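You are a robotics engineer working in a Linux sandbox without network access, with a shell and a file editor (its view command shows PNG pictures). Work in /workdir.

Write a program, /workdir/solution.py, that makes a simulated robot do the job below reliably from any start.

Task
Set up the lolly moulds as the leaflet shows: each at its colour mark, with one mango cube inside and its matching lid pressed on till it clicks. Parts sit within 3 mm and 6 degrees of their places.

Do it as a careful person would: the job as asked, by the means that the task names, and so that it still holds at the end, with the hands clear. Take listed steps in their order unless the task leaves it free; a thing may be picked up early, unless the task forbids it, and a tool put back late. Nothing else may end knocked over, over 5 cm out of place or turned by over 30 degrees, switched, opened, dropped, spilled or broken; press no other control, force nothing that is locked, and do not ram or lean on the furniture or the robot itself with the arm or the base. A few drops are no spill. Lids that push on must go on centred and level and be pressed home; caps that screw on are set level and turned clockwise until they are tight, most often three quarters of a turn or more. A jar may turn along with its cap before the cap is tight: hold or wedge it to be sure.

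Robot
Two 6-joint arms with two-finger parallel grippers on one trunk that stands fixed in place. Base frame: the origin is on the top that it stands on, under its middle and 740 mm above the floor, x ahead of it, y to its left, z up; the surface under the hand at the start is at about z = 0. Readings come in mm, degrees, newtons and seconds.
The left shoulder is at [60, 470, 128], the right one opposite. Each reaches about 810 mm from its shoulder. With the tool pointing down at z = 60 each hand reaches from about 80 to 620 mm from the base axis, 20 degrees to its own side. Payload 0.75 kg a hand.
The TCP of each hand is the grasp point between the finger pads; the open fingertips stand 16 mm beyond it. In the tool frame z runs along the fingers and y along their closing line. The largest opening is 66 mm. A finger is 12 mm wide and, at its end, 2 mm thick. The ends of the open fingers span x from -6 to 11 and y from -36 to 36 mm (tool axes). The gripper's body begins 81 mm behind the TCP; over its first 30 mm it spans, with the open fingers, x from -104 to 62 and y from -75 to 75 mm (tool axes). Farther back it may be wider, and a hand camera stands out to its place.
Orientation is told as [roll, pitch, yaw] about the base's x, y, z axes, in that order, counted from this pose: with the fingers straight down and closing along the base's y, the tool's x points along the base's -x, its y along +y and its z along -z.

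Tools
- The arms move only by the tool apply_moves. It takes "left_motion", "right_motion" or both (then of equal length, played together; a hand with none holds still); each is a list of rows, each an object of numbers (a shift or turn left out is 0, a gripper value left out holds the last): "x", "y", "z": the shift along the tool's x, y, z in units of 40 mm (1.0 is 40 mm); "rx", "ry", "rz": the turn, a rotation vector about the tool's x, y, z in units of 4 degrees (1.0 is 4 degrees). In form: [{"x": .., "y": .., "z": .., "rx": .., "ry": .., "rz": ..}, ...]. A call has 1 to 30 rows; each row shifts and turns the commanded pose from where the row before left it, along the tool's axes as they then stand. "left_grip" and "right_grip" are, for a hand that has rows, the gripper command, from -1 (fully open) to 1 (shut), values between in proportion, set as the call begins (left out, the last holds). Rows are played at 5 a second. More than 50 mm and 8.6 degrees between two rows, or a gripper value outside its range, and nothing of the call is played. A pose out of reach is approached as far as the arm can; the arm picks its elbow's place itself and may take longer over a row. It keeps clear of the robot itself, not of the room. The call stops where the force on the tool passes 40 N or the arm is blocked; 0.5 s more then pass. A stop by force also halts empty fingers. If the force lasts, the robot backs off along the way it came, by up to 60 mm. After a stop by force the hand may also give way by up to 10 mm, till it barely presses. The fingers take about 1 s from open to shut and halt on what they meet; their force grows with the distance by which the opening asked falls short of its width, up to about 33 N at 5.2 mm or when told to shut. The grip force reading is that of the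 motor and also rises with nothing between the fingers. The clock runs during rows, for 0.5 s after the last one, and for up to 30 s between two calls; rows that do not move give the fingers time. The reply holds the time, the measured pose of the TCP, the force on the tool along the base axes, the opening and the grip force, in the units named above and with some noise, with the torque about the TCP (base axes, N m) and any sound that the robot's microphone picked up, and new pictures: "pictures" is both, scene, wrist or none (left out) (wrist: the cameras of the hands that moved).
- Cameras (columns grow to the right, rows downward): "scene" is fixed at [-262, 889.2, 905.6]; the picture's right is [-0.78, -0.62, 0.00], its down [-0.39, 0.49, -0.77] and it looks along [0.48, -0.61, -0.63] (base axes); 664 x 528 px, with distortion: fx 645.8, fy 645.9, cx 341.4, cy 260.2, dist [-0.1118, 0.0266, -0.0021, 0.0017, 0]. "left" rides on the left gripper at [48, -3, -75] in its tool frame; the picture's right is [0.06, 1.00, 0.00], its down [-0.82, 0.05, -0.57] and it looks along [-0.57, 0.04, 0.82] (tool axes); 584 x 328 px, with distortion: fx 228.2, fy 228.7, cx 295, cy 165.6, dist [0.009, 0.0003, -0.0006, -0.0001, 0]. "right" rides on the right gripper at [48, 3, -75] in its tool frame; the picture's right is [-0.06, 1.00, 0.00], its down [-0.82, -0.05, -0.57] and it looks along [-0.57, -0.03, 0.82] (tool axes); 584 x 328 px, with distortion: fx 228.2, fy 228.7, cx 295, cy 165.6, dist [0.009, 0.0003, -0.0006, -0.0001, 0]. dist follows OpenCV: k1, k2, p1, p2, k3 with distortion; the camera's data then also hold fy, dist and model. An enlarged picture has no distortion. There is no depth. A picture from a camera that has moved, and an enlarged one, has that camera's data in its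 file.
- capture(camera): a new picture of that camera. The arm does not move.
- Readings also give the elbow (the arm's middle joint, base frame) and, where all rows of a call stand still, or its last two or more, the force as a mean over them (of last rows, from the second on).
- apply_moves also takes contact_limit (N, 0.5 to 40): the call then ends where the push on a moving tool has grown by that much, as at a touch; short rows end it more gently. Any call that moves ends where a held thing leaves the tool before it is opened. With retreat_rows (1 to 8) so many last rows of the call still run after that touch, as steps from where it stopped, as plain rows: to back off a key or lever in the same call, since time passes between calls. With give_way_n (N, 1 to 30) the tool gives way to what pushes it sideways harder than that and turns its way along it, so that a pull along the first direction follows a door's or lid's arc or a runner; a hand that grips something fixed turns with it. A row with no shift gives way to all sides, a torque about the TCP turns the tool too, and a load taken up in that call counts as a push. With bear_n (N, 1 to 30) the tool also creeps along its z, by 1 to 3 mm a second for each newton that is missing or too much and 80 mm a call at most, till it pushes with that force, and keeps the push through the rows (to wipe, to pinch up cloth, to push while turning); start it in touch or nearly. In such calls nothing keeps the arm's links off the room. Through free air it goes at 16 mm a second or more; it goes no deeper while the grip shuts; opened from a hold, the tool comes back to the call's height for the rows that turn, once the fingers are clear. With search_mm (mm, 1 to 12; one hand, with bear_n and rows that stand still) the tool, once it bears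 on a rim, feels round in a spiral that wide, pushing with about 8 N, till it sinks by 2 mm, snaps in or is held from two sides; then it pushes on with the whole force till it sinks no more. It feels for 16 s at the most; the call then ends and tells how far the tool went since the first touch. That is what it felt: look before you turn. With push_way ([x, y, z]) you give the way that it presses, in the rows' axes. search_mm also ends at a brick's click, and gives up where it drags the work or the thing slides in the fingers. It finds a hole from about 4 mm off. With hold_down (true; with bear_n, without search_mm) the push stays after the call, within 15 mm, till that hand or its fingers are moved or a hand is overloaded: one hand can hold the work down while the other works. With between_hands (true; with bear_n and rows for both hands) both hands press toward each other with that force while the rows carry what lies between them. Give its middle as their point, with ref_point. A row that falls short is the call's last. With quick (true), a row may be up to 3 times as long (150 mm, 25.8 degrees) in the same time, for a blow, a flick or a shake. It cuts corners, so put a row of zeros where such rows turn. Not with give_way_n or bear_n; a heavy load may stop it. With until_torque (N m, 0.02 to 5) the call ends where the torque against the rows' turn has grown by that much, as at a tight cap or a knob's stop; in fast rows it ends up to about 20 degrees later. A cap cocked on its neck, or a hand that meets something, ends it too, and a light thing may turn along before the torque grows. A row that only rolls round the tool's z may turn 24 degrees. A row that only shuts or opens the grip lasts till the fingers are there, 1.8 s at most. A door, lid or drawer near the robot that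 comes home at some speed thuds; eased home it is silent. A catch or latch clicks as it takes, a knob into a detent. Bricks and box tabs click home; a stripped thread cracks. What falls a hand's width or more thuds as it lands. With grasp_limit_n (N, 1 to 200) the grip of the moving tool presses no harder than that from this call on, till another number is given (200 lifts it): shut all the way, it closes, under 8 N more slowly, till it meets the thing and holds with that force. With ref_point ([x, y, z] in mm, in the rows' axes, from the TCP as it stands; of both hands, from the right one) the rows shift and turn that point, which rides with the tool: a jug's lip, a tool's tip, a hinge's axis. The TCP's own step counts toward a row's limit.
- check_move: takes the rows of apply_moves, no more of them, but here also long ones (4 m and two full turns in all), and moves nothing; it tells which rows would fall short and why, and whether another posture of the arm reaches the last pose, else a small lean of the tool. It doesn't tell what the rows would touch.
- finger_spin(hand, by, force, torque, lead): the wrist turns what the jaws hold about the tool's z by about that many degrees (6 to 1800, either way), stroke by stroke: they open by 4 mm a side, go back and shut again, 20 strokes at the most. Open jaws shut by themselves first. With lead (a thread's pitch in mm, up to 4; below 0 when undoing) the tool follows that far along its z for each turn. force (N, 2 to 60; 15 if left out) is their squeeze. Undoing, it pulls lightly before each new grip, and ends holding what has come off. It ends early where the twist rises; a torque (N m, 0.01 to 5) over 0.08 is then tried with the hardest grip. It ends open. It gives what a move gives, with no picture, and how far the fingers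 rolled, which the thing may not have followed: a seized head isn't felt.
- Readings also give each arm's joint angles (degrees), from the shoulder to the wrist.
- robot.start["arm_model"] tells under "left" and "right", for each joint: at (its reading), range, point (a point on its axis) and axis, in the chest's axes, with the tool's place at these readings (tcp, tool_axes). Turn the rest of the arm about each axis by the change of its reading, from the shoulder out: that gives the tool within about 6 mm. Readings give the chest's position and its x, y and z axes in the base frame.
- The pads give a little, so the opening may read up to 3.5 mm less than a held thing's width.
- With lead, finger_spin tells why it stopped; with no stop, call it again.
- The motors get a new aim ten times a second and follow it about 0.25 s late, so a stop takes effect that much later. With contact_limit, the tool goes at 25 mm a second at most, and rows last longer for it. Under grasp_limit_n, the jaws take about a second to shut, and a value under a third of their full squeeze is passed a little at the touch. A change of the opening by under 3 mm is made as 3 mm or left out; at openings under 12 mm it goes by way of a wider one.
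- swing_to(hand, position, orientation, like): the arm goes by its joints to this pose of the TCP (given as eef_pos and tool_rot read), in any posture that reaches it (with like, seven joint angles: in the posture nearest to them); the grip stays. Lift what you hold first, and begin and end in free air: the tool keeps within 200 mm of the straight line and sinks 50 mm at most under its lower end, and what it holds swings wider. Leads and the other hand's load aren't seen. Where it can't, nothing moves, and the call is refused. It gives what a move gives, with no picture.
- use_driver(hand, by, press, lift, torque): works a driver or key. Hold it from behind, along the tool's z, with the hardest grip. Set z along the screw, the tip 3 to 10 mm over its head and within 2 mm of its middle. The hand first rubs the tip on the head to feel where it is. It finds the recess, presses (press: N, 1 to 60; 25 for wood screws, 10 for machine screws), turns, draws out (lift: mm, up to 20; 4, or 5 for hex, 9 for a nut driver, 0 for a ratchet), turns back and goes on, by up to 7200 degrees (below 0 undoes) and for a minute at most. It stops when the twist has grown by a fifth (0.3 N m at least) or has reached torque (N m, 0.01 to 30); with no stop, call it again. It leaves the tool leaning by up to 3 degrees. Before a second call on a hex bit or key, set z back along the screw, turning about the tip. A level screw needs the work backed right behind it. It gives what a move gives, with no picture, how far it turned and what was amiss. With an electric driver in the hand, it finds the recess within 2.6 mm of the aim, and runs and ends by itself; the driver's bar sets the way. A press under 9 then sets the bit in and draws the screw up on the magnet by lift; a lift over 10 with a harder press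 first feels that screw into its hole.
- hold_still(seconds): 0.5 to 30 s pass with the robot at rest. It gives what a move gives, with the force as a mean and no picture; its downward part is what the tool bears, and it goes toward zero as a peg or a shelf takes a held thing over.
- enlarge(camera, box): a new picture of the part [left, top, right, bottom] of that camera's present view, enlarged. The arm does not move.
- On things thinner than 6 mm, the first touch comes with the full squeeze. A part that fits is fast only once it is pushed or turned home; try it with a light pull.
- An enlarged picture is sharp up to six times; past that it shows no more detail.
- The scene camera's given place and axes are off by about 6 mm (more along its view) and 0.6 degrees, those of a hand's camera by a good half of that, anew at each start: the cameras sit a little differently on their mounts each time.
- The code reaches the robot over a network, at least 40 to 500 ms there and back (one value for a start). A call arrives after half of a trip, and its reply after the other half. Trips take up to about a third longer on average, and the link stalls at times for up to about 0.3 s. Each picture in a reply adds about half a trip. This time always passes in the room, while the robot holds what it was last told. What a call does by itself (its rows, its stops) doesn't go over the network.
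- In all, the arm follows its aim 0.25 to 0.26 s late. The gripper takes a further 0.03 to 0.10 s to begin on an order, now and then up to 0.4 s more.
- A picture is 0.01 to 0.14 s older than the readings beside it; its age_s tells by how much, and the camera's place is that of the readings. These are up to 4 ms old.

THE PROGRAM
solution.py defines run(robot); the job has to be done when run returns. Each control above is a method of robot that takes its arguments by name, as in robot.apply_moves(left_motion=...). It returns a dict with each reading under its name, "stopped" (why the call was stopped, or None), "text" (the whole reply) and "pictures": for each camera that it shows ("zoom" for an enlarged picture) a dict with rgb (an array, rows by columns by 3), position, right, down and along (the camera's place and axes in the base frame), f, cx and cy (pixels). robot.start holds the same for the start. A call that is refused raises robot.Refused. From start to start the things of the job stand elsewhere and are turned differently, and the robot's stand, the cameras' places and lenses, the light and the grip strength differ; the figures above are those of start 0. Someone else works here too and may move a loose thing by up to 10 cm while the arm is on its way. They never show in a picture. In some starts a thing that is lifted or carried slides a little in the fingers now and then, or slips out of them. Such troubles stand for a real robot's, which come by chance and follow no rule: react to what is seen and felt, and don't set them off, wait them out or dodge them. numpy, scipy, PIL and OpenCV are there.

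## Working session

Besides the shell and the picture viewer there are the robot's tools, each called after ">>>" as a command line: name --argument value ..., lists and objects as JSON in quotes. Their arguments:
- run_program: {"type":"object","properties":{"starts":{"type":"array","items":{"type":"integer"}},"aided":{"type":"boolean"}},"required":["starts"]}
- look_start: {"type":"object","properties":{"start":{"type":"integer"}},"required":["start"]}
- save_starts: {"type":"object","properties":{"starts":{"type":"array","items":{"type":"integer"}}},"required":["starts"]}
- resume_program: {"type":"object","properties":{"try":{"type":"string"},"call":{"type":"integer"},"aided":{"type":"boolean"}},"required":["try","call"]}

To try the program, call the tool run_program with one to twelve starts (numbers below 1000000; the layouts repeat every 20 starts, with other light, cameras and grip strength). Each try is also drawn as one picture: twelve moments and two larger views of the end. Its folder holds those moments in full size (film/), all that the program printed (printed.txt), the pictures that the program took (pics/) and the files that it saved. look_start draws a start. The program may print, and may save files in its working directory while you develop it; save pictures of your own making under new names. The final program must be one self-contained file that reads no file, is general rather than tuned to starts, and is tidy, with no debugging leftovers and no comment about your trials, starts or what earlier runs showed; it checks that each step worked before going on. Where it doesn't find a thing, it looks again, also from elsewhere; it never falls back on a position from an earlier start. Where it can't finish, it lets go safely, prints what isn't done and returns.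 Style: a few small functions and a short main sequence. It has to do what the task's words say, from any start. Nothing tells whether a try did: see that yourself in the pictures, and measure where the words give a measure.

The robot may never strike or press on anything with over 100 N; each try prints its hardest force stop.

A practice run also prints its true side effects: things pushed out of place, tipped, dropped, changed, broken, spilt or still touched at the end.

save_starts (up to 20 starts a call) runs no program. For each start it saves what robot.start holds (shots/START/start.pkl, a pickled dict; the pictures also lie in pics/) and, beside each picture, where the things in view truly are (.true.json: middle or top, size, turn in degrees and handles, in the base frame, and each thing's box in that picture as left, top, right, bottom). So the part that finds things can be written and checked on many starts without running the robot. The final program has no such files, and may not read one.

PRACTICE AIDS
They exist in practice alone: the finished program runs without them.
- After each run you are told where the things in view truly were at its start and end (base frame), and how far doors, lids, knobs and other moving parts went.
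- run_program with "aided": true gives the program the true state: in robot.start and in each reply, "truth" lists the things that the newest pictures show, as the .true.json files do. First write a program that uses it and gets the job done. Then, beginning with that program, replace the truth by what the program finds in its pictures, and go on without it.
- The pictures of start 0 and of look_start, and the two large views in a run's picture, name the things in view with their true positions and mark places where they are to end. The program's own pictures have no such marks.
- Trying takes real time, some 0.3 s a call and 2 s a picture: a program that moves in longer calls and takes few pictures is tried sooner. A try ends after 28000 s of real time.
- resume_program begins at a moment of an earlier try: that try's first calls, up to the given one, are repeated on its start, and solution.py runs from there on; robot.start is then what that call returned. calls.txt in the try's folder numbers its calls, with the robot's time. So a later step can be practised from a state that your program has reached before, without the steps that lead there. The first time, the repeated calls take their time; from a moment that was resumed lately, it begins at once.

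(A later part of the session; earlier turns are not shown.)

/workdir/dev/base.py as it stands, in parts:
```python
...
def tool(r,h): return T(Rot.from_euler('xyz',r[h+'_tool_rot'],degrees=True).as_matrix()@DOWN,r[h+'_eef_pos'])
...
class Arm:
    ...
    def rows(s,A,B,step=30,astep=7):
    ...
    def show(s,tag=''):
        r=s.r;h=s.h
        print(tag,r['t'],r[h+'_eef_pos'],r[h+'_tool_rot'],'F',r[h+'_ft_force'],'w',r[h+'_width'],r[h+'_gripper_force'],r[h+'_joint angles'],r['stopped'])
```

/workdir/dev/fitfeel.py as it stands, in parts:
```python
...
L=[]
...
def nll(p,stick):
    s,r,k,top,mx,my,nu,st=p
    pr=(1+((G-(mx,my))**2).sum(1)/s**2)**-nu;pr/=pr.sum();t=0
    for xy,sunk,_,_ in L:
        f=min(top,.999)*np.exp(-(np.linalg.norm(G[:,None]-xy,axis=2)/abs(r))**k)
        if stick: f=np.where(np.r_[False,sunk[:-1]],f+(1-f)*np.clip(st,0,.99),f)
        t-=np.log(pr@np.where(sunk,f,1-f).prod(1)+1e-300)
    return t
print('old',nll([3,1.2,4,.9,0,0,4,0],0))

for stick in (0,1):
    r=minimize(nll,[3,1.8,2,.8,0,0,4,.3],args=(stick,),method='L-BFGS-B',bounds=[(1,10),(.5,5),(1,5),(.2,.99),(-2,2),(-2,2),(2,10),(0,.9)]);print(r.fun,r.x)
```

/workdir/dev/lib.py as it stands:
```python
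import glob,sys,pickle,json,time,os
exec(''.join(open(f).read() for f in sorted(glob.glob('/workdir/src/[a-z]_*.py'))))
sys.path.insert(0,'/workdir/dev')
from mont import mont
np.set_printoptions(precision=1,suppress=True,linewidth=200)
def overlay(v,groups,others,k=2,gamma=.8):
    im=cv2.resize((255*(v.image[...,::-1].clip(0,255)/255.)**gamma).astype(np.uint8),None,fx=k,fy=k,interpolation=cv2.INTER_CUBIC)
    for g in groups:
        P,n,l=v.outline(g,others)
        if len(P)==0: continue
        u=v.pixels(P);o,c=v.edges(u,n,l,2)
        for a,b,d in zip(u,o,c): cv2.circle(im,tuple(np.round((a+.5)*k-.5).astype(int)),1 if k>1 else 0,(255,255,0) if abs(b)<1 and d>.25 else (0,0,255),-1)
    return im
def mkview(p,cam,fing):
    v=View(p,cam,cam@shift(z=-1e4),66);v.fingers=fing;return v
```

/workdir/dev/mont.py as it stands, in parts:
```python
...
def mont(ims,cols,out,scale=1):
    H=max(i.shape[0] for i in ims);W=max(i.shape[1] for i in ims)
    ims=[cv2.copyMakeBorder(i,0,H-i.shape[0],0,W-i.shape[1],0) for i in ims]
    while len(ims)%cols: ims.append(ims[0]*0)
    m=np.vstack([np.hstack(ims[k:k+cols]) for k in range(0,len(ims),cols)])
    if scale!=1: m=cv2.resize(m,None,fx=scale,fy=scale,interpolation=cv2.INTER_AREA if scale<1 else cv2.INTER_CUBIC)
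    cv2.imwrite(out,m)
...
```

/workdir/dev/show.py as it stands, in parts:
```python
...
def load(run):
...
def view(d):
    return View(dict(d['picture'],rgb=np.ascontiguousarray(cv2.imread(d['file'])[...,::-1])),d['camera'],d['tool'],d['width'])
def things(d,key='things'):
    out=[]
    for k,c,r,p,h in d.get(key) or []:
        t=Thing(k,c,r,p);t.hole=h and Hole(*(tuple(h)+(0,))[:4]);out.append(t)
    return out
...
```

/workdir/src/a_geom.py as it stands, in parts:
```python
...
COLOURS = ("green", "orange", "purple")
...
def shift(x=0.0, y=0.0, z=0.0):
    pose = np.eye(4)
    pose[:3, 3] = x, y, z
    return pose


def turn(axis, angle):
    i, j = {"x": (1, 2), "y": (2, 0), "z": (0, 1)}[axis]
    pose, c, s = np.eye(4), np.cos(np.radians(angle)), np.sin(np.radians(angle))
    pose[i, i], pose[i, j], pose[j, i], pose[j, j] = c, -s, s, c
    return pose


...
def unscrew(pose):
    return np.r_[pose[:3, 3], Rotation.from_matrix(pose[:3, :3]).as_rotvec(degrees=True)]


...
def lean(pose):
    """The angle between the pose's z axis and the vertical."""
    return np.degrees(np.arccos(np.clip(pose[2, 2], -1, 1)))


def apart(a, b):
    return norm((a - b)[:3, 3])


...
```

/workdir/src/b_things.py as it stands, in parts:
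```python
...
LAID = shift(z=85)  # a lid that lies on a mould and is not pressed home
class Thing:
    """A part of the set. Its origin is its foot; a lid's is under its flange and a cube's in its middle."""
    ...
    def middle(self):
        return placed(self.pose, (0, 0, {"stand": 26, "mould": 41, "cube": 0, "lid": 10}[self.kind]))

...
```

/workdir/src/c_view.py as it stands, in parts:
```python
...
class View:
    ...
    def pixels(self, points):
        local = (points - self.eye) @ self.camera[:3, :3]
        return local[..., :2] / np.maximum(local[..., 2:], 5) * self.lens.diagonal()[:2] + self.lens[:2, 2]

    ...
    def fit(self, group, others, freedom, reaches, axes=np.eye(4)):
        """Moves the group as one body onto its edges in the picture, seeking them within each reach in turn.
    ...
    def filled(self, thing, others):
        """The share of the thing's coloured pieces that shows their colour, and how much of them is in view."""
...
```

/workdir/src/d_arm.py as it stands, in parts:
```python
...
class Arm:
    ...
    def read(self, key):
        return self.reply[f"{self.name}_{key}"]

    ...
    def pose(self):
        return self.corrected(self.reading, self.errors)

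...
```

View /tmp/z.png

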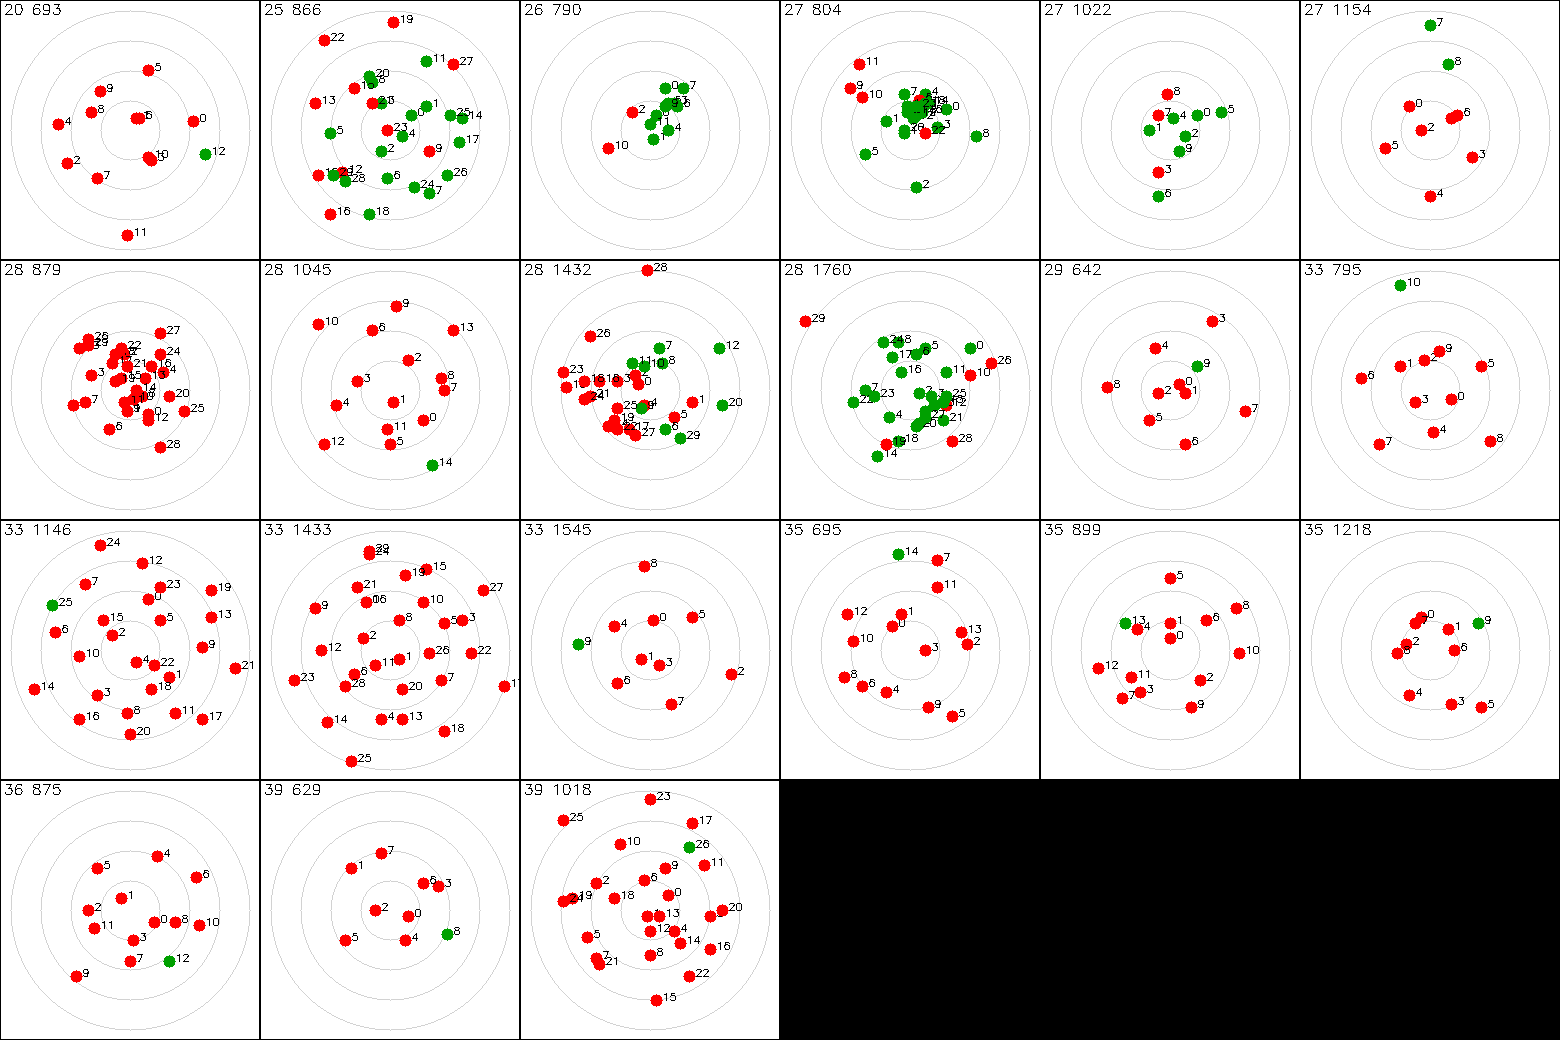

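```bash
cd /workdir; cat > /tmp/t3.py <<'E'
s=open('/workdir/dev/fitfeel.py').read(); exec(s[:s.index("print('old'")])
L[:]=[(xy[:np.argmax(s)+1] if s.any() else xy, s[:np.argmax(s)+1] if s.any() else s,0,0) for xy,s,_,_ in L]
print('old',nll([3,1.2,4,.9,0,0,4,0],0))
for r0 in (1.0,1.4,1.8,2.4,3.2):
    r=minimize(lambda q:nll([q[0],r0,q[1],q[2],q[3],q[4],q[5],0],0),[3,2,.8,0,0,4],method='L-BFGS-B',bounds=[(1,15),(1,5),(.2,.99),(-2,2),(-2,2),(2,10)]);print(r0,r.fun,r.x)
print(np.mean([s[0] for _,s,_,_ in L]), np.mean([xy[0] for xy,_,_,_ in L],0))
E
python3 /tmp/t3.py 2>&1 | tail -7
cat > dev/heldscan.py <<'E'
import sys
src=open('/workdir/dev/show.py').read().split("if __name__")[0]; exec(src)
np.set_printoptions(precision=2,suppress=True,linewidth=200)
D=load(sys.argv[1])
for k in map(int,sys.argv[2:]):
    d=D['views'][k];v=view(d);T=things(d,'before');tool=d['tool'];p0=tool@d['in_hand']
    t=min(T,key=lambda t:apart(t.pose,p0));print(k,t.kind)
    for s in (-4,0,3,6,9,12,15):
        t.pose=shift(z=-s)@p0
        sc=v.fit([t],T,(3,2,3,.4,.4,1),(6,4,3,3,0),tool)[0]
        print('   start',s,'score %.2f'%sc,(t.pose-p0)[:3,3],unscrew(inv(tool)@t.pose@inv(p0)@tool)[3:])
E
python3 dev/heldscan.py 020_start28 102 103 113 114; python3 dev/heldscan.py 020_start26 111 112 70
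```

```text
old 185.2009012203459
1.0 172.55424168590932 [1.   1.   0.99 0.45 0.61 2.16]
1.4 170.30640571175917 [1.24 1.02 0.99 0.5  0.84 2.  ]
1.8 169.51049120689603 [1.64 1.15 0.99 0.53 1.02 2.  ]
2.4 168.48927696729328 [2.24 1.34 0.99 0.61 1.33 2.  ]
3.2 167.5604224085189 [3.22 1.65 0.99 0.73 1.68 2.  ]
0.45454545454545453 [0.5  0.47]
102 lid
   start -4 score 0.61 [-0.47 -2.14  1.55] [ 0.   -0.02 -0.01]
   start 0 score 0.84 [-0.12 -0.09  0.04] [ 0.01  0.04 -0.08]
   start 3 score 0.84 [-0.11 -0.09 -0.02] [ 0.01  0.05 -0.09]
   start 6 score 0.89 [-0.13 -0.11 -0.18] [ 0.02  0.06 -0.11]
   start 9 score 0.74 [-0.15 -0.28 -1.1 ] [ 0.    0.01 -0.04]
   start 12 score 0.43 [-0.53 -0.71 -6.9 ] [-0.05 -0.02  0.02]
   start 15 score 0.29 [ -0.93  -1.18 -10.74] [-0.03 -0.    0.02]
103 lid
   start -4 score 0.65 [ 0.12 -0.28  1.47] [-0.02  0.02 -0.09]
   start 0 score 0.66 [ 0.13 -0.32  1.37] [-0.02  0.05 -0.1 ]
   start 3 score 0.86 [ 0.07 -0.42 -5.61] [-0.06  0.02 -0.16]
   start 6 score 0.86 [ 0.07 -0.41 -5.64] [-0.07  0.03 -0.16]
   start 9 score 0.83 [ 0.07 -0.43 -5.73] [-0.06  0.04 -0.18]
   start 12 score 0.83 [ 0.06 -0.43 -5.81] [-0.07  0.05 -0.23]
   start 15 score 0.36 [ -0.29  -0.92 -10.54] [-0.16 -0.02 -0.17]
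113 lid
   start -4 score 0.87 [ 0.   -0.14  0.43] [ 0.12 -0.02  0.62]
   start 0 score 0.89 [-0.03 -0.09  0.24] [ 0.14 -0.02  0.69]
   start 3 score 0.88 [-0.01 -0.08  0.18] [ 0.13 -0.02  0.65]
   start 6 score 0.87 [-0.09 -0.05 -0.01] [ 0.15 -0.03  0.77]
   start 9 score 0.87 [-0.13 -0.01 -0.22] [ 0.16 -0.04  0.83]
   start 12 score 0.89 [-0.12  0.14 -0.65] [0.15 0.01 0.8 ]
   start 15 score 0.46 [ 0.78 -1.23 -5.06] [-0.06  0.   -0.31]
114 lid
   start -4 score 0.88 [ 0.21 -0.25 -3.38] [-0.02  0.07 -0.13]
   start 0 score 0.86 [ 0.24 -0.13 -3.71] [-0.04  0.15 -0.17]
   start 3 score 0.91 [ 0.26 -0.08 -3.88] [-0.03  0.17 -0.2 ]
   start 6 score 0.91 [ 0.32  0.19 -4.8 ] [-0.02  0.26 -0.2 ]
   start 9 score 0.93 [ 0.34  0.21 -4.93] [-0.04  0.26 -0.24]
   start 12 score 0.94 [ 0.33  0.3  -5.28] [-0.03  0.26 -0.19]
   start 15 score 0.87 [-0.42  0.48 -6.56] [0.17 0.05 0.76]
111 lid
   start -4 score 0.96 [ 0.7  -2.41  1.41] [-0.01 -0.07  0.14]
   start 0 score 0.98 [ 0.71 -2.44  0.91] [-0.03 -0.13 -0.11]
   start 3 score 0.97 [ 0.71 -2.47  0.68] [-0.02 -0.12 -0.08]
   start 6 score 0.99 [ 0.68 -2.48  0.6 ] [ 0.   -0.08  0.04]
   start 9 score 0.99 [ 0.69 -2.5   0.47] [ 0.   -0.06  0.07]
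   start 12 score 0.98 [ 0.69 -2.5   0.36] [-0.   -0.02  0.09]
   start 15 score 0.42 [  0.49  -3.92 -11.85] [-0.01  0.   -0.03]
112 lid
   start -4 score 0.71 [-0.28  0.04 -0.47] [-0.01 -0.03 -0.09]
   start 0 score 0.76 [ 0.2  -0.24 -3.41] [ 0.   -0.06  0.04]
   start 3 score 0.90 [ 0.29 -0.33 -4.3 ] [-0.   -0.09  0.09]
   start 6 score 0.90 [ 0.33 -0.13 -6.27] [ 0.03 -0.05  0.19]
   start 9 score 0.88 [ 0.58 -0.29 -6.66] [0.04 0.01 0.17]
   start 12 score 0.84 [ 0.58 -0.24 -6.86] [0.03 0.05 0.08]
   start 15 score 0.65 [  1.2   -0.25 -13.31] [0.06 0.03 0.18]
70 cube
   start -4 score 0.49 [-1.22  1.8   3.49] [-0.01  0.    0.11]
   start 0 score 0.43 [-0.7   0.73 -0.01] [-0.01  0.    0.11]
   start 3 score 0.49 [-0.3  -0.02 -2.71] [-0.01  0.    0.12]
   start 6 score 0.44 [ 0.06 -0.81 -5.12] [-0.01  0.    0.12]
   start 9 score 0.48 [ 0.4  -1.32 -8.47] [-0.   -0.    0.09]
   start 12 score 0.43 [  0.8   -1.84 -11.8 ] [-0.   -0.01  0.05]
   start 15 score 0.38 [  1.05  -2.45 -14.44] [-0.   -0.01  0.03]
```

```bash
cd /workdir; cat > /tmp/t4.py <<'E'
import glob,re,numpy as np
np.set_printoptions(precision=1,suppress=True,linewidth=220)
R={}
for r in sorted(glob.glob('/workdir/runs/0[12]*/log.txt')):
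    if r.split('/')[-2]<'014': continue
    kind=None;first=False
    for l in open(r):
        m=re.match(r'\[\d+\] approach \((\w+)',l)
        if m: kind=m[1];first=True
        m=re.match(r'\[(\d+)\] held (\w+) moved in tool axes \[(.*?)\] \[(.*?)\]',l)
        if m and kind:
            v=np.array((m[3]+' '+m[4]).replace('-',' -').split(),float);R.setdefault((kind,first),[]).append(np.r_[v,m[2]=='True']);first=False
            if np.abs(v[3:]).max()>3 : print(r.split('/')[-2],m[1],kind,v)
for k,v in sorted(R.items()):
    v=np.array(v);print(k,len(v),'ok',v[:,6].mean().round(2),'mean',v[:,:3].mean(0),'sd',v[:,:3].std(0),'min',v[:,:3].min(0),'max',v[:,:3].max(0))
E
python3 /tmp/t4.py | tail -40
```

```text
014_start33 631 lid [-1.9  0.5  0.  -0.1 -7.7 -0.2]
014_start33 1629 lid [-0.  -0.1 -2.7  0.  -5.9  0. ]
014_start33 1666 lid [ 0.1 -0.1 -3.4 -0.  -7.1 -0. ]
014_start35 822 lid [ 0.2 -1.7 -1.1  0.  15.5 -0.1]
014_start37 837 lid [ 1.5 -1.1 -4.2 -0.1 -7.2 -0.1]
016_start24 295 mould [ -4.8  -0.    4.    0.2 -10.6  -0.3]
016_start33 231 mould [-1.9  0.1 -2.2  0.  -3.5 -0.2]
020_start27 112 mould [ 0.9  1.9 -2.7 -0.7  3.2  3.2]
('cube', False) 217 ok 1.0 mean [ 0.   0.  -0.4] sd [1.1 0.4 2.6] min [ -5.7  -1.8 -19.8] max [ 7.7  1.6 16.4]
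('cube', True) 215 ok 1.0 mean [ 0.3  0.2 -0.7] sd [0.8 0.6 1.3] min [-1.7 -1.5 -7.1] max [4.4 2.  1.2]
('lid', False) 303 ok 1.0 mean [0.  0.  0.2] sd [0.3 0.1 1.1] min [-2.  -0.4 -4.1] max [0.8 0.5 6.6]
('lid', True) 291 ok 1.0 mean [-0.3  0.  -0.8] sd [1.8 1.3 1. ] min [-3.4 -4.  -6.8] max [3.2 2.7 1.8]
('mould', False) 254 ok 1.0 mean [-0.   0.1 -0.1] sd [0.5 0.2 0.5] min [-4.8 -0.9 -2.7] max [1.6 1.9 4. ]
('mould', True) 219 ok 1.0 mean [-0.4 -0.   0.3] sd [0.8 1.3 0.6] min [-2.8 -5.1 -1.5] max [2.2 3.6 1.9]
```

```bash
cd /workdir; cat > /tmp/t5.py <<'E'
import numpy as np
from scipy.ndimage import gaussian_filter
rng=np.random.default_rng(0)
g=np.arange(-7,7.1,.25);G=np.stack(np.meshgrid(g,g,indexing='ij'),-1);n=np.linalg.norm
models={'r1':(1,1,1,.99,(.45,.6),2.16),'r1.8':(1.64,1.8,1.15,.99,(.5,1),2),'r3':(9.6,3.2,3.7,.87,(.4,.7),10),'sharp':(3,1.2,4,.9,(.3,.5),4)}
def sim(m,pol,N=300):
    s,r,k,top,mu,nu=models[m];pr=(1+(n(G-mu,axis=2)/s)**2)**-nu;pr=pr.ravel()/pr.sum();out=[]
    ps,pn,pr_,pt,blur=pol
    for _ in range(N):
        c=G.reshape(-1,2)[rng.choice(len(pr),p=pr)];b=(1+(n(G,axis=2)/ps)**2)**-pn;goal=np.zeros(2)
        for i in range(60):
            p=goal+rng.normal(0,.6,2)+(.4 if i==0 else 0)
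            if rng.random()<top*np.exp(-(n(p-c)/r)**k): break
            b=b*(1-pt*np.exp(-(n(G-p,axis=2)/pr_)**2))
            goal=G.reshape(-1,2)[gaussian_filter(b,blur).argmax()]
            if i%20==19: b=(1+(n(G,axis=2)/ps)**2)**-pn
        out.append(i+1)
    return f'{np.mean(out):5.1f}/{np.mean(np.array(out)>20):.2f}'
for pol in [(3,4,1.1,.9,2.4),(2,2,1.5,.9,3),(2,2,2,.9,3),(3,3,2,.9,3),(3,2,2,.9,3),(3,3,1.6,.95,3),(3,3,2.5,.8,3),(3,3,2,.9,.1)]:
    print(pol,*[m+sim(m,pol) for m in models])
E
python3 /tmp/t5.py
cat > dev/heldall.py <<'E'
import sys,re
src=open('/workdir/dev/show.py').read().split("if __name__")[0]; exec(src)
np.set_printoptions(precision=1,suppress=True,linewidth=200)
out=[]
for r in sorted(glob.glob('/workdir/runs/020*')):
    r=os.path.basename(r);D=load(r)
    for k,d in enumerate(D['views']):
        if d['in_hand'] is None or not d['before']: continue
        T=things(d,'before');tool=d['tool'];p0=tool@d['in_hand'];t=min(T,key=lambda t:apart(t.pose,p0))
        if t.kind=='cube': continue
        v=view(d);res=[]
        for s,sw in ((0,.4),(6,.4),(12,.4),(0,10),(6,10)):
            t.pose=shift(z=-s)@p0
            sc=v.fit([t],T,(5,2,5,.4,sw,1),(6,4,3,3,0) if sw<1 else (16,10,6,4,3,0),tool)[0]
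            res.append(np.r_[sc,(t.pose-p0)[:3,3],unscrew(inv(tool)@t.pose@inv(p0)@tool)[4]])
        out.append((r,k,d['call'],t.kind,D['views'][k-1]['in_hand'] is None,np.array(res)))
pickle.dump(out,open('/tmp/heldall.pkl','wb'))
E
time python3 dev/heldall.py
```

```text
(3, 4, 1.1, 0.9, 2.4) r1  6.9/0.08 r1.8  6.4/0.07 r3  5.6/0.05 sharp  8.7/0.09
(2, 2, 1.5, 0.9, 3) r1  6.2/0.08 r1.8  4.4/0.03 r3  4.7/0.03 sharp  9.2/0.12
(2, 2, 2, 0.9, 3) r1  6.8/0.12 r1.8  5.6/0.05 r3  3.7/0.01 sharp 10.4/0.21
(3, 3, 2, 0.9, 3) r1  6.9/0.11 r1.8  5.3/0.04 r3  4.4/0.02 sharp 10.5/0.20
(3, 2, 2, 0.9, 3) r1  9.0/0.18 r1.8  5.4/0.06 r3  3.6/0.01 sharp 12.8/0.27
(3, 3, 1.6, 0.95, 3) r1  6.7/0.08 r1.8  5.4/0.05 r3  4.4/0.03 sharp 10.2/0.16
(3, 3, 2.5, 0.8, 3) r1  7.5/0.16 r1.8  5.8/0.06 r3  4.2/0.02 sharp 11.1/0.22
(3, 3, 2, 0.9, 0.1) r1  6.8/0.09 r1.8  5.3/0.04 r3  5.2/0.04 sharp  9.5/0.17
real	0m32.145s
user	0m32.555s
sys	0m0.496s
```

```bash
cd /workdir; cat > /tmp/t6.py <<'E'
import pickle,numpy as np
np.set_printoptions(precision=1,suppress=True,linewidth=220)
O=pickle.load(open('/tmp/heldall.pkl','rb'));n=0
for r,k,c,kind,first,res in O:
    b=np.argmax(res[:,0]-(0,.02,.05,.12,.14))
    if abs(res[b,3])>2.5 or b>2 or res[b,0]<.7:
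        n+=1;print(r[-2:],k,c,kind,'take' if first else 'look','best',b,res[b,1:],' '.join(f'{s:.2f}:{z:.1f}' for s,z in res[:,[0,3]]))
print(n,len(O))
E
python3 /tmp/t6.py
```

```text
20 111 847 lid take best 3 [ 0.8 -1.7  1.4 -1.1] 0.79:1.0 0.81:0.9 0.81:0.9 0.93:1.4 0.89:1.4
25 101 968 lid look best 4 [ 0.9 -0.1  3.1 -6.9] 0.69:0.4 0.69:0.3 0.51:-2.1 0.84:3.4 0.86:3.1
25 111 1050 lid look best 0 [ 0.9 -0.4 -5.2 -0. ] 0.83:-5.2 0.81:-5.6 0.81:-5.6 0.89:-5.1 0.89:-5.3
26 112 668 lid look best 0 [ 0.2 -0.3 -3.8 -0.1] 0.88:-3.8 0.90:-6.4 0.92:-6.6 0.96:-3.4 0.94:-3.7
27 29 112 mould look best 3 [1.  4.4 4.  3.2] 0.78:2.9 0.32:-5.0 0.32:-7.6 1.00:4.0 1.00:4.0
27 91 525 lid take best 0 [0.1 1.8 2.6 0.1] 0.94:2.6 0.31:-3.1 0.21:-4.9 0.96:2.4 0.96:2.2
27 118 1246 lid look best 3 [ 0.6  0.1  2.1 -4.4] 0.76:-0.1 0.77:-0.2 0.78:-0.2 0.94:2.1 0.93:1.8
28 103 883 lid look best 1 [ 0.1 -0.4 -5.7  0. ] 0.68:1.4 0.84:-5.7 0.86:-5.7 0.68:-3.1 0.66:-3.8
28 114 1436 lid look best 0 [ 0.3  0.  -4.3  0.2] 0.92:-4.3 0.91:-4.6 0.91:-5.0 0.80:-3.1 0.92:-4.9
33 95 531 lid take best 3 [ 0.2  1.8  2.5 -4.3] 0.73:0.7 0.72:0.5 0.73:0.4 0.91:2.5 0.80:1.9
33 110 820 lid take best 4 [-0.1  1.9  2.4 -4.5] 0.72:1.3 0.72:0.6 0.72:0.4 0.86:2.7 0.90:2.4
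33 125 1456 lid take best 3 [-1.1  2.   3.8 -4.9] 0.72:1.2 0.61:-0.8 0.63:-1.3 0.85:3.8 0.72:2.4
41 117 757 lid look best 0 [ 0.7 -0.1 -5.2 -0.2] 0.98:-5.2 0.98:-5.2 0.98:-5.3 0.98:-4.2 0.98:-4.3
42 100 726 lid look best 0 [ 0.1 -0.1 -0.1  0.1] 0.68:-0.1 0.57:-0.9 0.33:-14.2 0.78:-0.6 0.77:-0.7
14 310
```

```bash
cd /workdir; cat > /tmp/t7.py <<'E'
import sys
src=open('/workdir/dev/show.py').read().split("if __name__")[0]; exec(src)
np.set_printoptions(precision=1,suppress=True,linewidth=200)
O=pickle.load(open('/tmp/heldall.pkl','rb'));Ds={};rows=[]
for r,k,c,kind,first,res in O:
    if kind!='lid': continue
    if r not in Ds: Ds[r]=load(r)
    d=Ds[r]['views'][k];p0=d['tool']@d['in_hand']
    for t in d['truth']:
        if t['name']=='stick lid' and norm(np.array(t['centre'])-p0[:3,3])<22 and t['centre'][2]>93:
            rows.append((r[-2:],k,first,t['tilt'],round(lean(p0),1),res[3,4].round(1),(res[3,0]-res[0,0]).round(2)))
for x in rows:
    if x[3]>2 or abs(x[5])>2.5: print(*x)
print(len(rows))
E
python3 /tmp/t7.py; python3 dev/show.py 020_start33 2 0.6 95 96 110 111
```

```text
20 92 False 41 42.3 1.2 0.01
20 96 True 0 0.5 2.8 0.07
20 97 False 34 34.5 2.0 0.06
20 101 True 0 0.4 3.0 0.01
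20 102 False 24 24.7 2.8 0.0
25 111 False 2 1.6 -4.3 0.06
25 116 False 2 2.2 -5.2 0.09
26 102 False 1 1.2 -3.0 -0.02
26 106 True 0 0.3 -3.5 -0.03
26 117 False 2 2.4 -3.0 0.04
27 117 True 0 0.3 -3.2 0.11
27 118 False 2 1.8 -4.4 0.18
28 269 False 25 25.2 1.3 0.01
29 95 False 13 12.6 -1.7 -0.0
29 105 False 2 2.7 -3.1 0.08
33 120 True 0 0.4 -2.6 0.03
33 125 True 0 0.9 -4.9 0.13
35 106 True 0 0.3 2.9 0.0
35 112 False 3 2.6 2.4 0.01
36 108 True 0 0.1 3.1 0.36
36 109 False 13 12.9 1.7 -0.01
39 96 False 3 2.7 -2.7 0.05
39 112 False 3 2.4 -2.9 -0.01
41 89 False 48 49.3 1.1 0.02
41 117 False 8 11.4 -3.3 0.0
42 99 True 0 0.5 2.6 0.01
42 100 False 3 3.3 4.4 0.09
83
```

View /tmp/z.png

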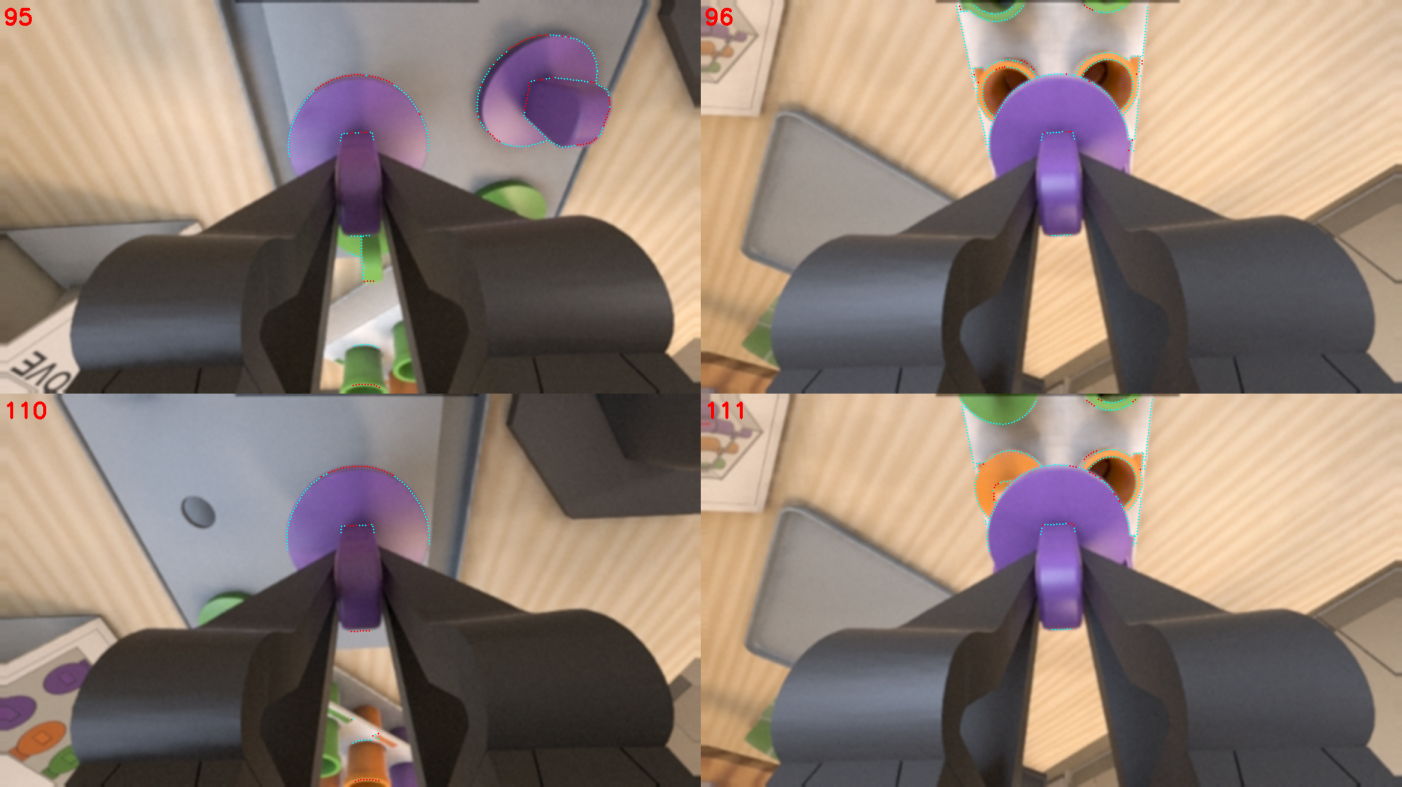

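```bash
cd /workdir; cat > dev/lidcheck.py <<'E'
import sys,re
src=open('/workdir/dev/show.py').read().split("if __name__")[0]; exec(src)
np.set_printoptions(precision=1,suppress=True,linewidth=200)
col={c[0]:c for c in COLOURS};pos=[];neg=[]
for r in sorted(glob.glob('/workdir/runs/020*')+glob.glob('/workdir/runs/014*')):
    r=os.path.basename(r);D=load(r);k=None
    for l in open(f'/workdir/runs/{r}/log.txt'):
        m=re.match(r'\[\d+\] look (\d+)',l)
        if m: k=int(m[1])
        m=re.match(r'\[(\d+)\] check \((lid|cube) H(\S+),(\S+),(\w),(\d+) ?(\w*)\) -> (\w+)',l)
        if not m or m[7]=='True': continue
        d=D['views'][k];T=things(d);st=[t for t in T if t.kind=='stand'][0]
        seat=st.pose@shift(float(m[3]),float(m[4]),83)@turn('z',float(m[6]))
        T=[t for t in T if not(t.kind=='lid' and apart(t.pose,seat)<20)];v=view(d);res=[]
        for free in ((6,6,5,1,1,3),(6,6,5,8,8,8)):
            t=Thing('lid',col[m[5]],LAID,seat)
            sc=v.fit([t],T,free,(12,8,6,4,3,0))[0];res+=[sc,v.filled(t,T)[0],apart(t.pose,seat),lean(t.pose)]
        mo=[t for t in T if t.kind=='mould' and norm((t.pose-seat)[:2,3])<20][0];p=mo.pose
        ms=v.fit([mo],T,(2,2,2,1,1,1),(4,3,0))[0];mo.pose=p
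        if m[2]=='lid': print(r[2],r[-2:],k,m[7],m[8],np.array(res).round(2).tolist(),'mould %.2f'%ms)
        else: neg.append(res+[ms])
neg=np.array(neg);np.set_printoptions(precision=2);print(len(neg),np.percentile(neg,[0,5,50,95,100],axis=0))
E
python3 dev/lidcheck.py 2>&1 | tail -70
```

```text
Traceback (most recent call last):
  File "/workdir/dev/lidcheck.py", line 6, in <module>
    r=os.path.basename(r);D=load(r);k=None
                            ~~~~^^^
  File "<string>", line 4, in load
EOFError: Ran out of input
```

```bash
cd /workdir; sed -i "s/+glob.glob('\/workdir\/runs\/014\*')//" dev/lidcheck.py; python3 dev/lidcheck.py 2>&1 | tail -70; df -h /workdir | tail -1
```

```text
0 25 92 False True [0.8, 1.0, 5.22, 2.68, 0.86, 1.0, 5.3, 4.17] mould 0.20
0 28 98 False True [0.94, 0.99, 1.13, 0.91, 0.95, 0.99, 1.17, 1.1] mould 0.05
0 28 115 False False [0.41, 0.79, 6.83, 0.79, 0.46, 0.79, 7.36, 5.54] mould 0.17
0 28 158  False [0.0, 0.0, 45.47, 0.27, 0.0, 0.0, 45.42, 6.82] mould 1.00
0 28 159  False [0.0, 0.0, 50.46, 2.36, 0.0, 0.0, 50.07, 16.21] mould 1.00
0 28 160  False [0.39, 0.85, 7.69, 0.65, 0.41, 0.86, 9.03, 8.46] mould 0.22
0 28 161  False [0.76, 0.81, 24.56, 1.06, 0.72, 0.81, 22.64, 11.72] mould 0.98
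0 28 169 False False [0.38, 0.82, 2.87, 0.74, 0.45, 0.87, 9.38, 15.49] mould 0.17
0 28 212  False [0.0, 0.0, 48.55, 0.29, 0.0, 0.0, 47.8, 14.35] mould 1.00
0 28 213  False [0.0, 0.0, 49.53, 0.3, 0.0, 0.0, 49.22, 15.43] mould 1.00
0 28 214  False [0.46, 0.86, 9.96, 0.35, 0.4, 0.87, 8.53, 16.03] mould 0.20
0 28 215  False [0.83, 0.82, 24.57, 1.12, 0.81, 0.82, 22.15, 11.13] mould 0.99
0 28 263  False [0.28, 0.0, 7.28, 0.4, 0.36, 0.0, 7.78, 8.06] mould 0.97
0 28 264  False [0.47, 0.86, 10.05, 0.33, 0.41, 0.86, 5.49, 15.55] mould 0.18
0 28 265  False [0.8, 0.83, 24.48, 0.89, 0.81, 0.82, 22.37, 10.64] mould 0.98
0 28 313  False [0.0, 0.0, 46.95, 2.24, 0.0, 0.0, 46.59, 15.38] mould 1.00
0 28 314  False [0.38, 0.84, 6.61, 1.2, 0.82, 0.81, 10.88, 19.11] mould 0.18
0 28 362  True [0.83, 0.85, 9.06, 1.9, 0.7, 0.85, 10.47, 14.73] mould 0.22
0 33 122 False True [0.87, 0.95, 0.98, 0.48, 0.89, 0.95, 1.09, 1.84] mould 0.15
0 41 95 False True [0.81, 0.95, 1.5, 3.72, 0.93, 0.95, 1.48, 5.39] mould 0.06
0 41 107 False True [0.88, 0.99, 1.01, 0.98, 0.9, 0.99, 1.0, 1.12] mould 0.08
72 [[ 0.7   0.32 21.68  0.09  0.73  0.32 20.61  1.64  0.91]
 [ 0.73  0.38 22.57  0.15  0.75  0.38 20.77  8.98  0.97]
 [ 0.78  0.75 24.25  0.71  0.81  0.75 22.45 10.44  1.  ]
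 [ 0.84  0.96 25.56  1.61  0.85  0.96 24.2  12.46  1.  ]
 [ 0.88  0.96 26.56  1.83  0.93  0.96 24.74 14.83  1.  ]]
/dev/vda        252G  4.2G   77G   6% /
```

```bash
cd /workdir; cat > /tmp/t8.py <<'E'
import sys,re
src=open('/workdir/dev/show.py').read().split("if __name__")[0]; exec(src)
np.set_printoptions(precision=1,suppress=True,linewidth=200)
D=load('020_start28');ims=[]
for k in (115,160,169,214,264,314,362,363):
    d=D['views'][k];T=things(d);st=[t for t in T if t.kind=='stand'][0]
    seat=st.pose@shift(0,-35,83);T=[t for t in T if not(t.kind=='lid' and apart(t.pose,seat)<20)];v=view(d);R=[]
    for tilt,az in [(0,0)]+[(15,a) for a in range(0,360,45)]:
        t=Thing('lid','orange',LAID,seat@turn('z',az)@shift(x=tilt/4,z=4)@turn('y',-tilt)@turn('z',-az))
        sc=v.fit([t],T,(6,6,2,6,6,8),(8,6,4,3,3,0))[0];R.append((sc,t))
    sc,t=max(R,key=lambda r:r[0]);print(k,[round(r[0],2) for r in R],unscrew(inv(seat)@t.pose),[(x['centre'],x['tilt'],x['yaw']) for x in d['truth'] if x['name']=='stick lid' and norm(np.array(x['centre'])-seat[:3,3])<30])
    im=overlay(v,[[t]],T+[t],4);c=(v.pixels(t.middle())*4).astype(int);im=cv2.copyMakeBorder(im,200,200,200,200,0);ims.append(im[c[1]:c[1]+400,c[0]:c[0]+400])
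mont(ims,4,'/tmp/z.png',.9)
E
python3 /tmp/t8.py
```

```text
115 [np.float64(0.31), np.float64(0.4), np.float64(0.36), np.float64(0.75), np.float64(0.39), np.float64(0.25), np.float64(0.32), np.float64(0.32), np.float64(0.35)] [ 0.4  8.1  5.1 20.2  0.3 -1.7] []
160 [np.float64(0.29), np.float64(0.28), np.float64(0.72), np.float64(0.76), np.float64(0.72), np.float64(0.34), np.float64(0.31), np.float64(0.33), np.float64(0.31)] [ 0.6  8.   5.  20.2 -3.6  1.2] []
169 [np.float64(0.4), np.float64(0.39), np.float64(0.37), np.float64(0.72), np.float64(0.37), np.float64(0.37), np.float64(0.42), np.float64(0.37), np.float64(0.41)] [-0.6 10.1  4.9 20.4  5.   2.9] []
214 [np.float64(0.38), np.float64(0.44), np.float64(0.41), np.float64(0.71), np.float64(0.35), np.float64(0.38), np.float64(0.32), np.float64(0.41), np.float64(0.39)] [-0.3 10.1  5.1 21.4  2.8 -1.7] []
264 [np.float64(0.4), np.float64(0.41), np.float64(0.4), np.float64(0.37), np.float64(0.36), np.float64(0.4), np.float64(0.43), np.float64(0.4), np.float64(0.43)] [ 0.1  0.7  3.  -6.9  5.3  1.5] []
314 [np.float64(0.39), np.float64(0.42), np.float64(0.42), np.float64(0.73), np.float64(0.31), np.float64(0.35), np.float64(0.4), np.float64(0.36), np.float64(0.47)] [-0.3 10.2  5.  22.1  3.1 -7.9] []
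362 [np.float64(0.46), np.float64(0.42), np.float64(0.46), np.float64(0.73), np.float64(0.46), np.float64(0.4), np.float64(0.32), np.float64(0.43), np.float64(0.42)] [ 0.  10.   4.3 21.  -1.  -1.3] []
363 [np.float64(0.34), np.float64(0.32), np.float64(0.32), np.float64(0.3), np.float64(0.38), np.float64(0.31), np.float64(0.28), np.float64(0.24), np.float64(0.33)] [-0.6  9.7  3.9 18.  11.2 -8.2] []
```

View /tmp/z.png

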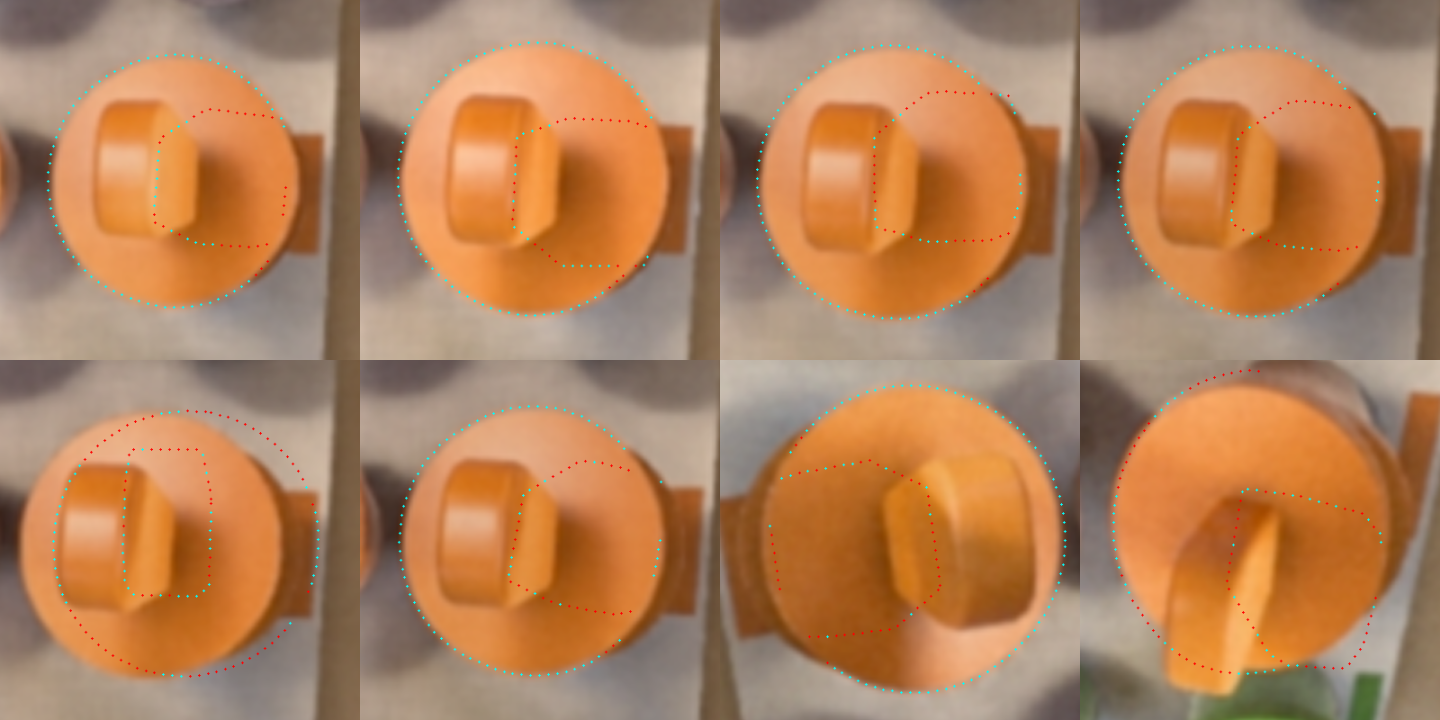

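```bash
cd /workdir; sed -i "s/\[(15,a) for a in range(0,360,45)\]/[(9,a) for a in range(0,360,45)]/; s/shift(x=tilt\/4,z=4)@turn('y',-tilt)/shift(x=tilt*.6,z=3)@turn('y',tilt)/; s/(6,6,2,6,6,8)/(6,6,2,3,3,8)/; s/round(r\[0\],2)/round(float(r[0]),2)/" /tmp/t8.py; python3 /tmp/t8.py
```

```text
115 [0.3, 0.33, 0.77, 0.89, 0.78, 0.36, 0.34, 0.27, 0.27] [  0.2   5.7   4.6 -10.2   2.   -0.7] []
160 [0.25, 0.32, 0.74, 0.92, 0.71, 0.34, 0.3, 0.32, 0.34] [  0.2   5.7   4.2 -10.2   1.6  -1.2] []
169 [0.39, 0.35, 0.68, 0.9, 0.73, 0.32, 0.35, 0.39, 0.32] [ -0.3   7.8   4.1 -10.6   0.5  -1.9] []
214 [0.38, 0.44, 0.75, 0.88, 0.82, 0.39, 0.37, 0.34, 0.31] [ -0.2   7.8   4.2 -10.7   0.8  -1.7] []
264 [0.4, 0.42, 0.69, 0.9, 0.74, 0.34, 0.32, 0.38, 0.39] [ -0.2   8.    4.1 -10.6   1.1  -2.5] []
314 [0.35, 0.42, 0.79, 0.89, 0.77, 0.36, 0.38, 0.35, 0.37] [ -0.2   8.    4.1 -10.6   0.7  -2.4] []
362 [0.4, 0.47, 0.81, 0.92, 0.76, 0.36, 0.36, 0.31, 0.28] [ -0.2   8.    3.9 -10.8   1.5  -1.8] []
363 [0.34, 0.34, 0.57, 0.83, 0.53, 0.3, 0.27, 0.22, 0.3] [ -0.8   7.7   2.8 -11.3   1.1  -1.8] []
```

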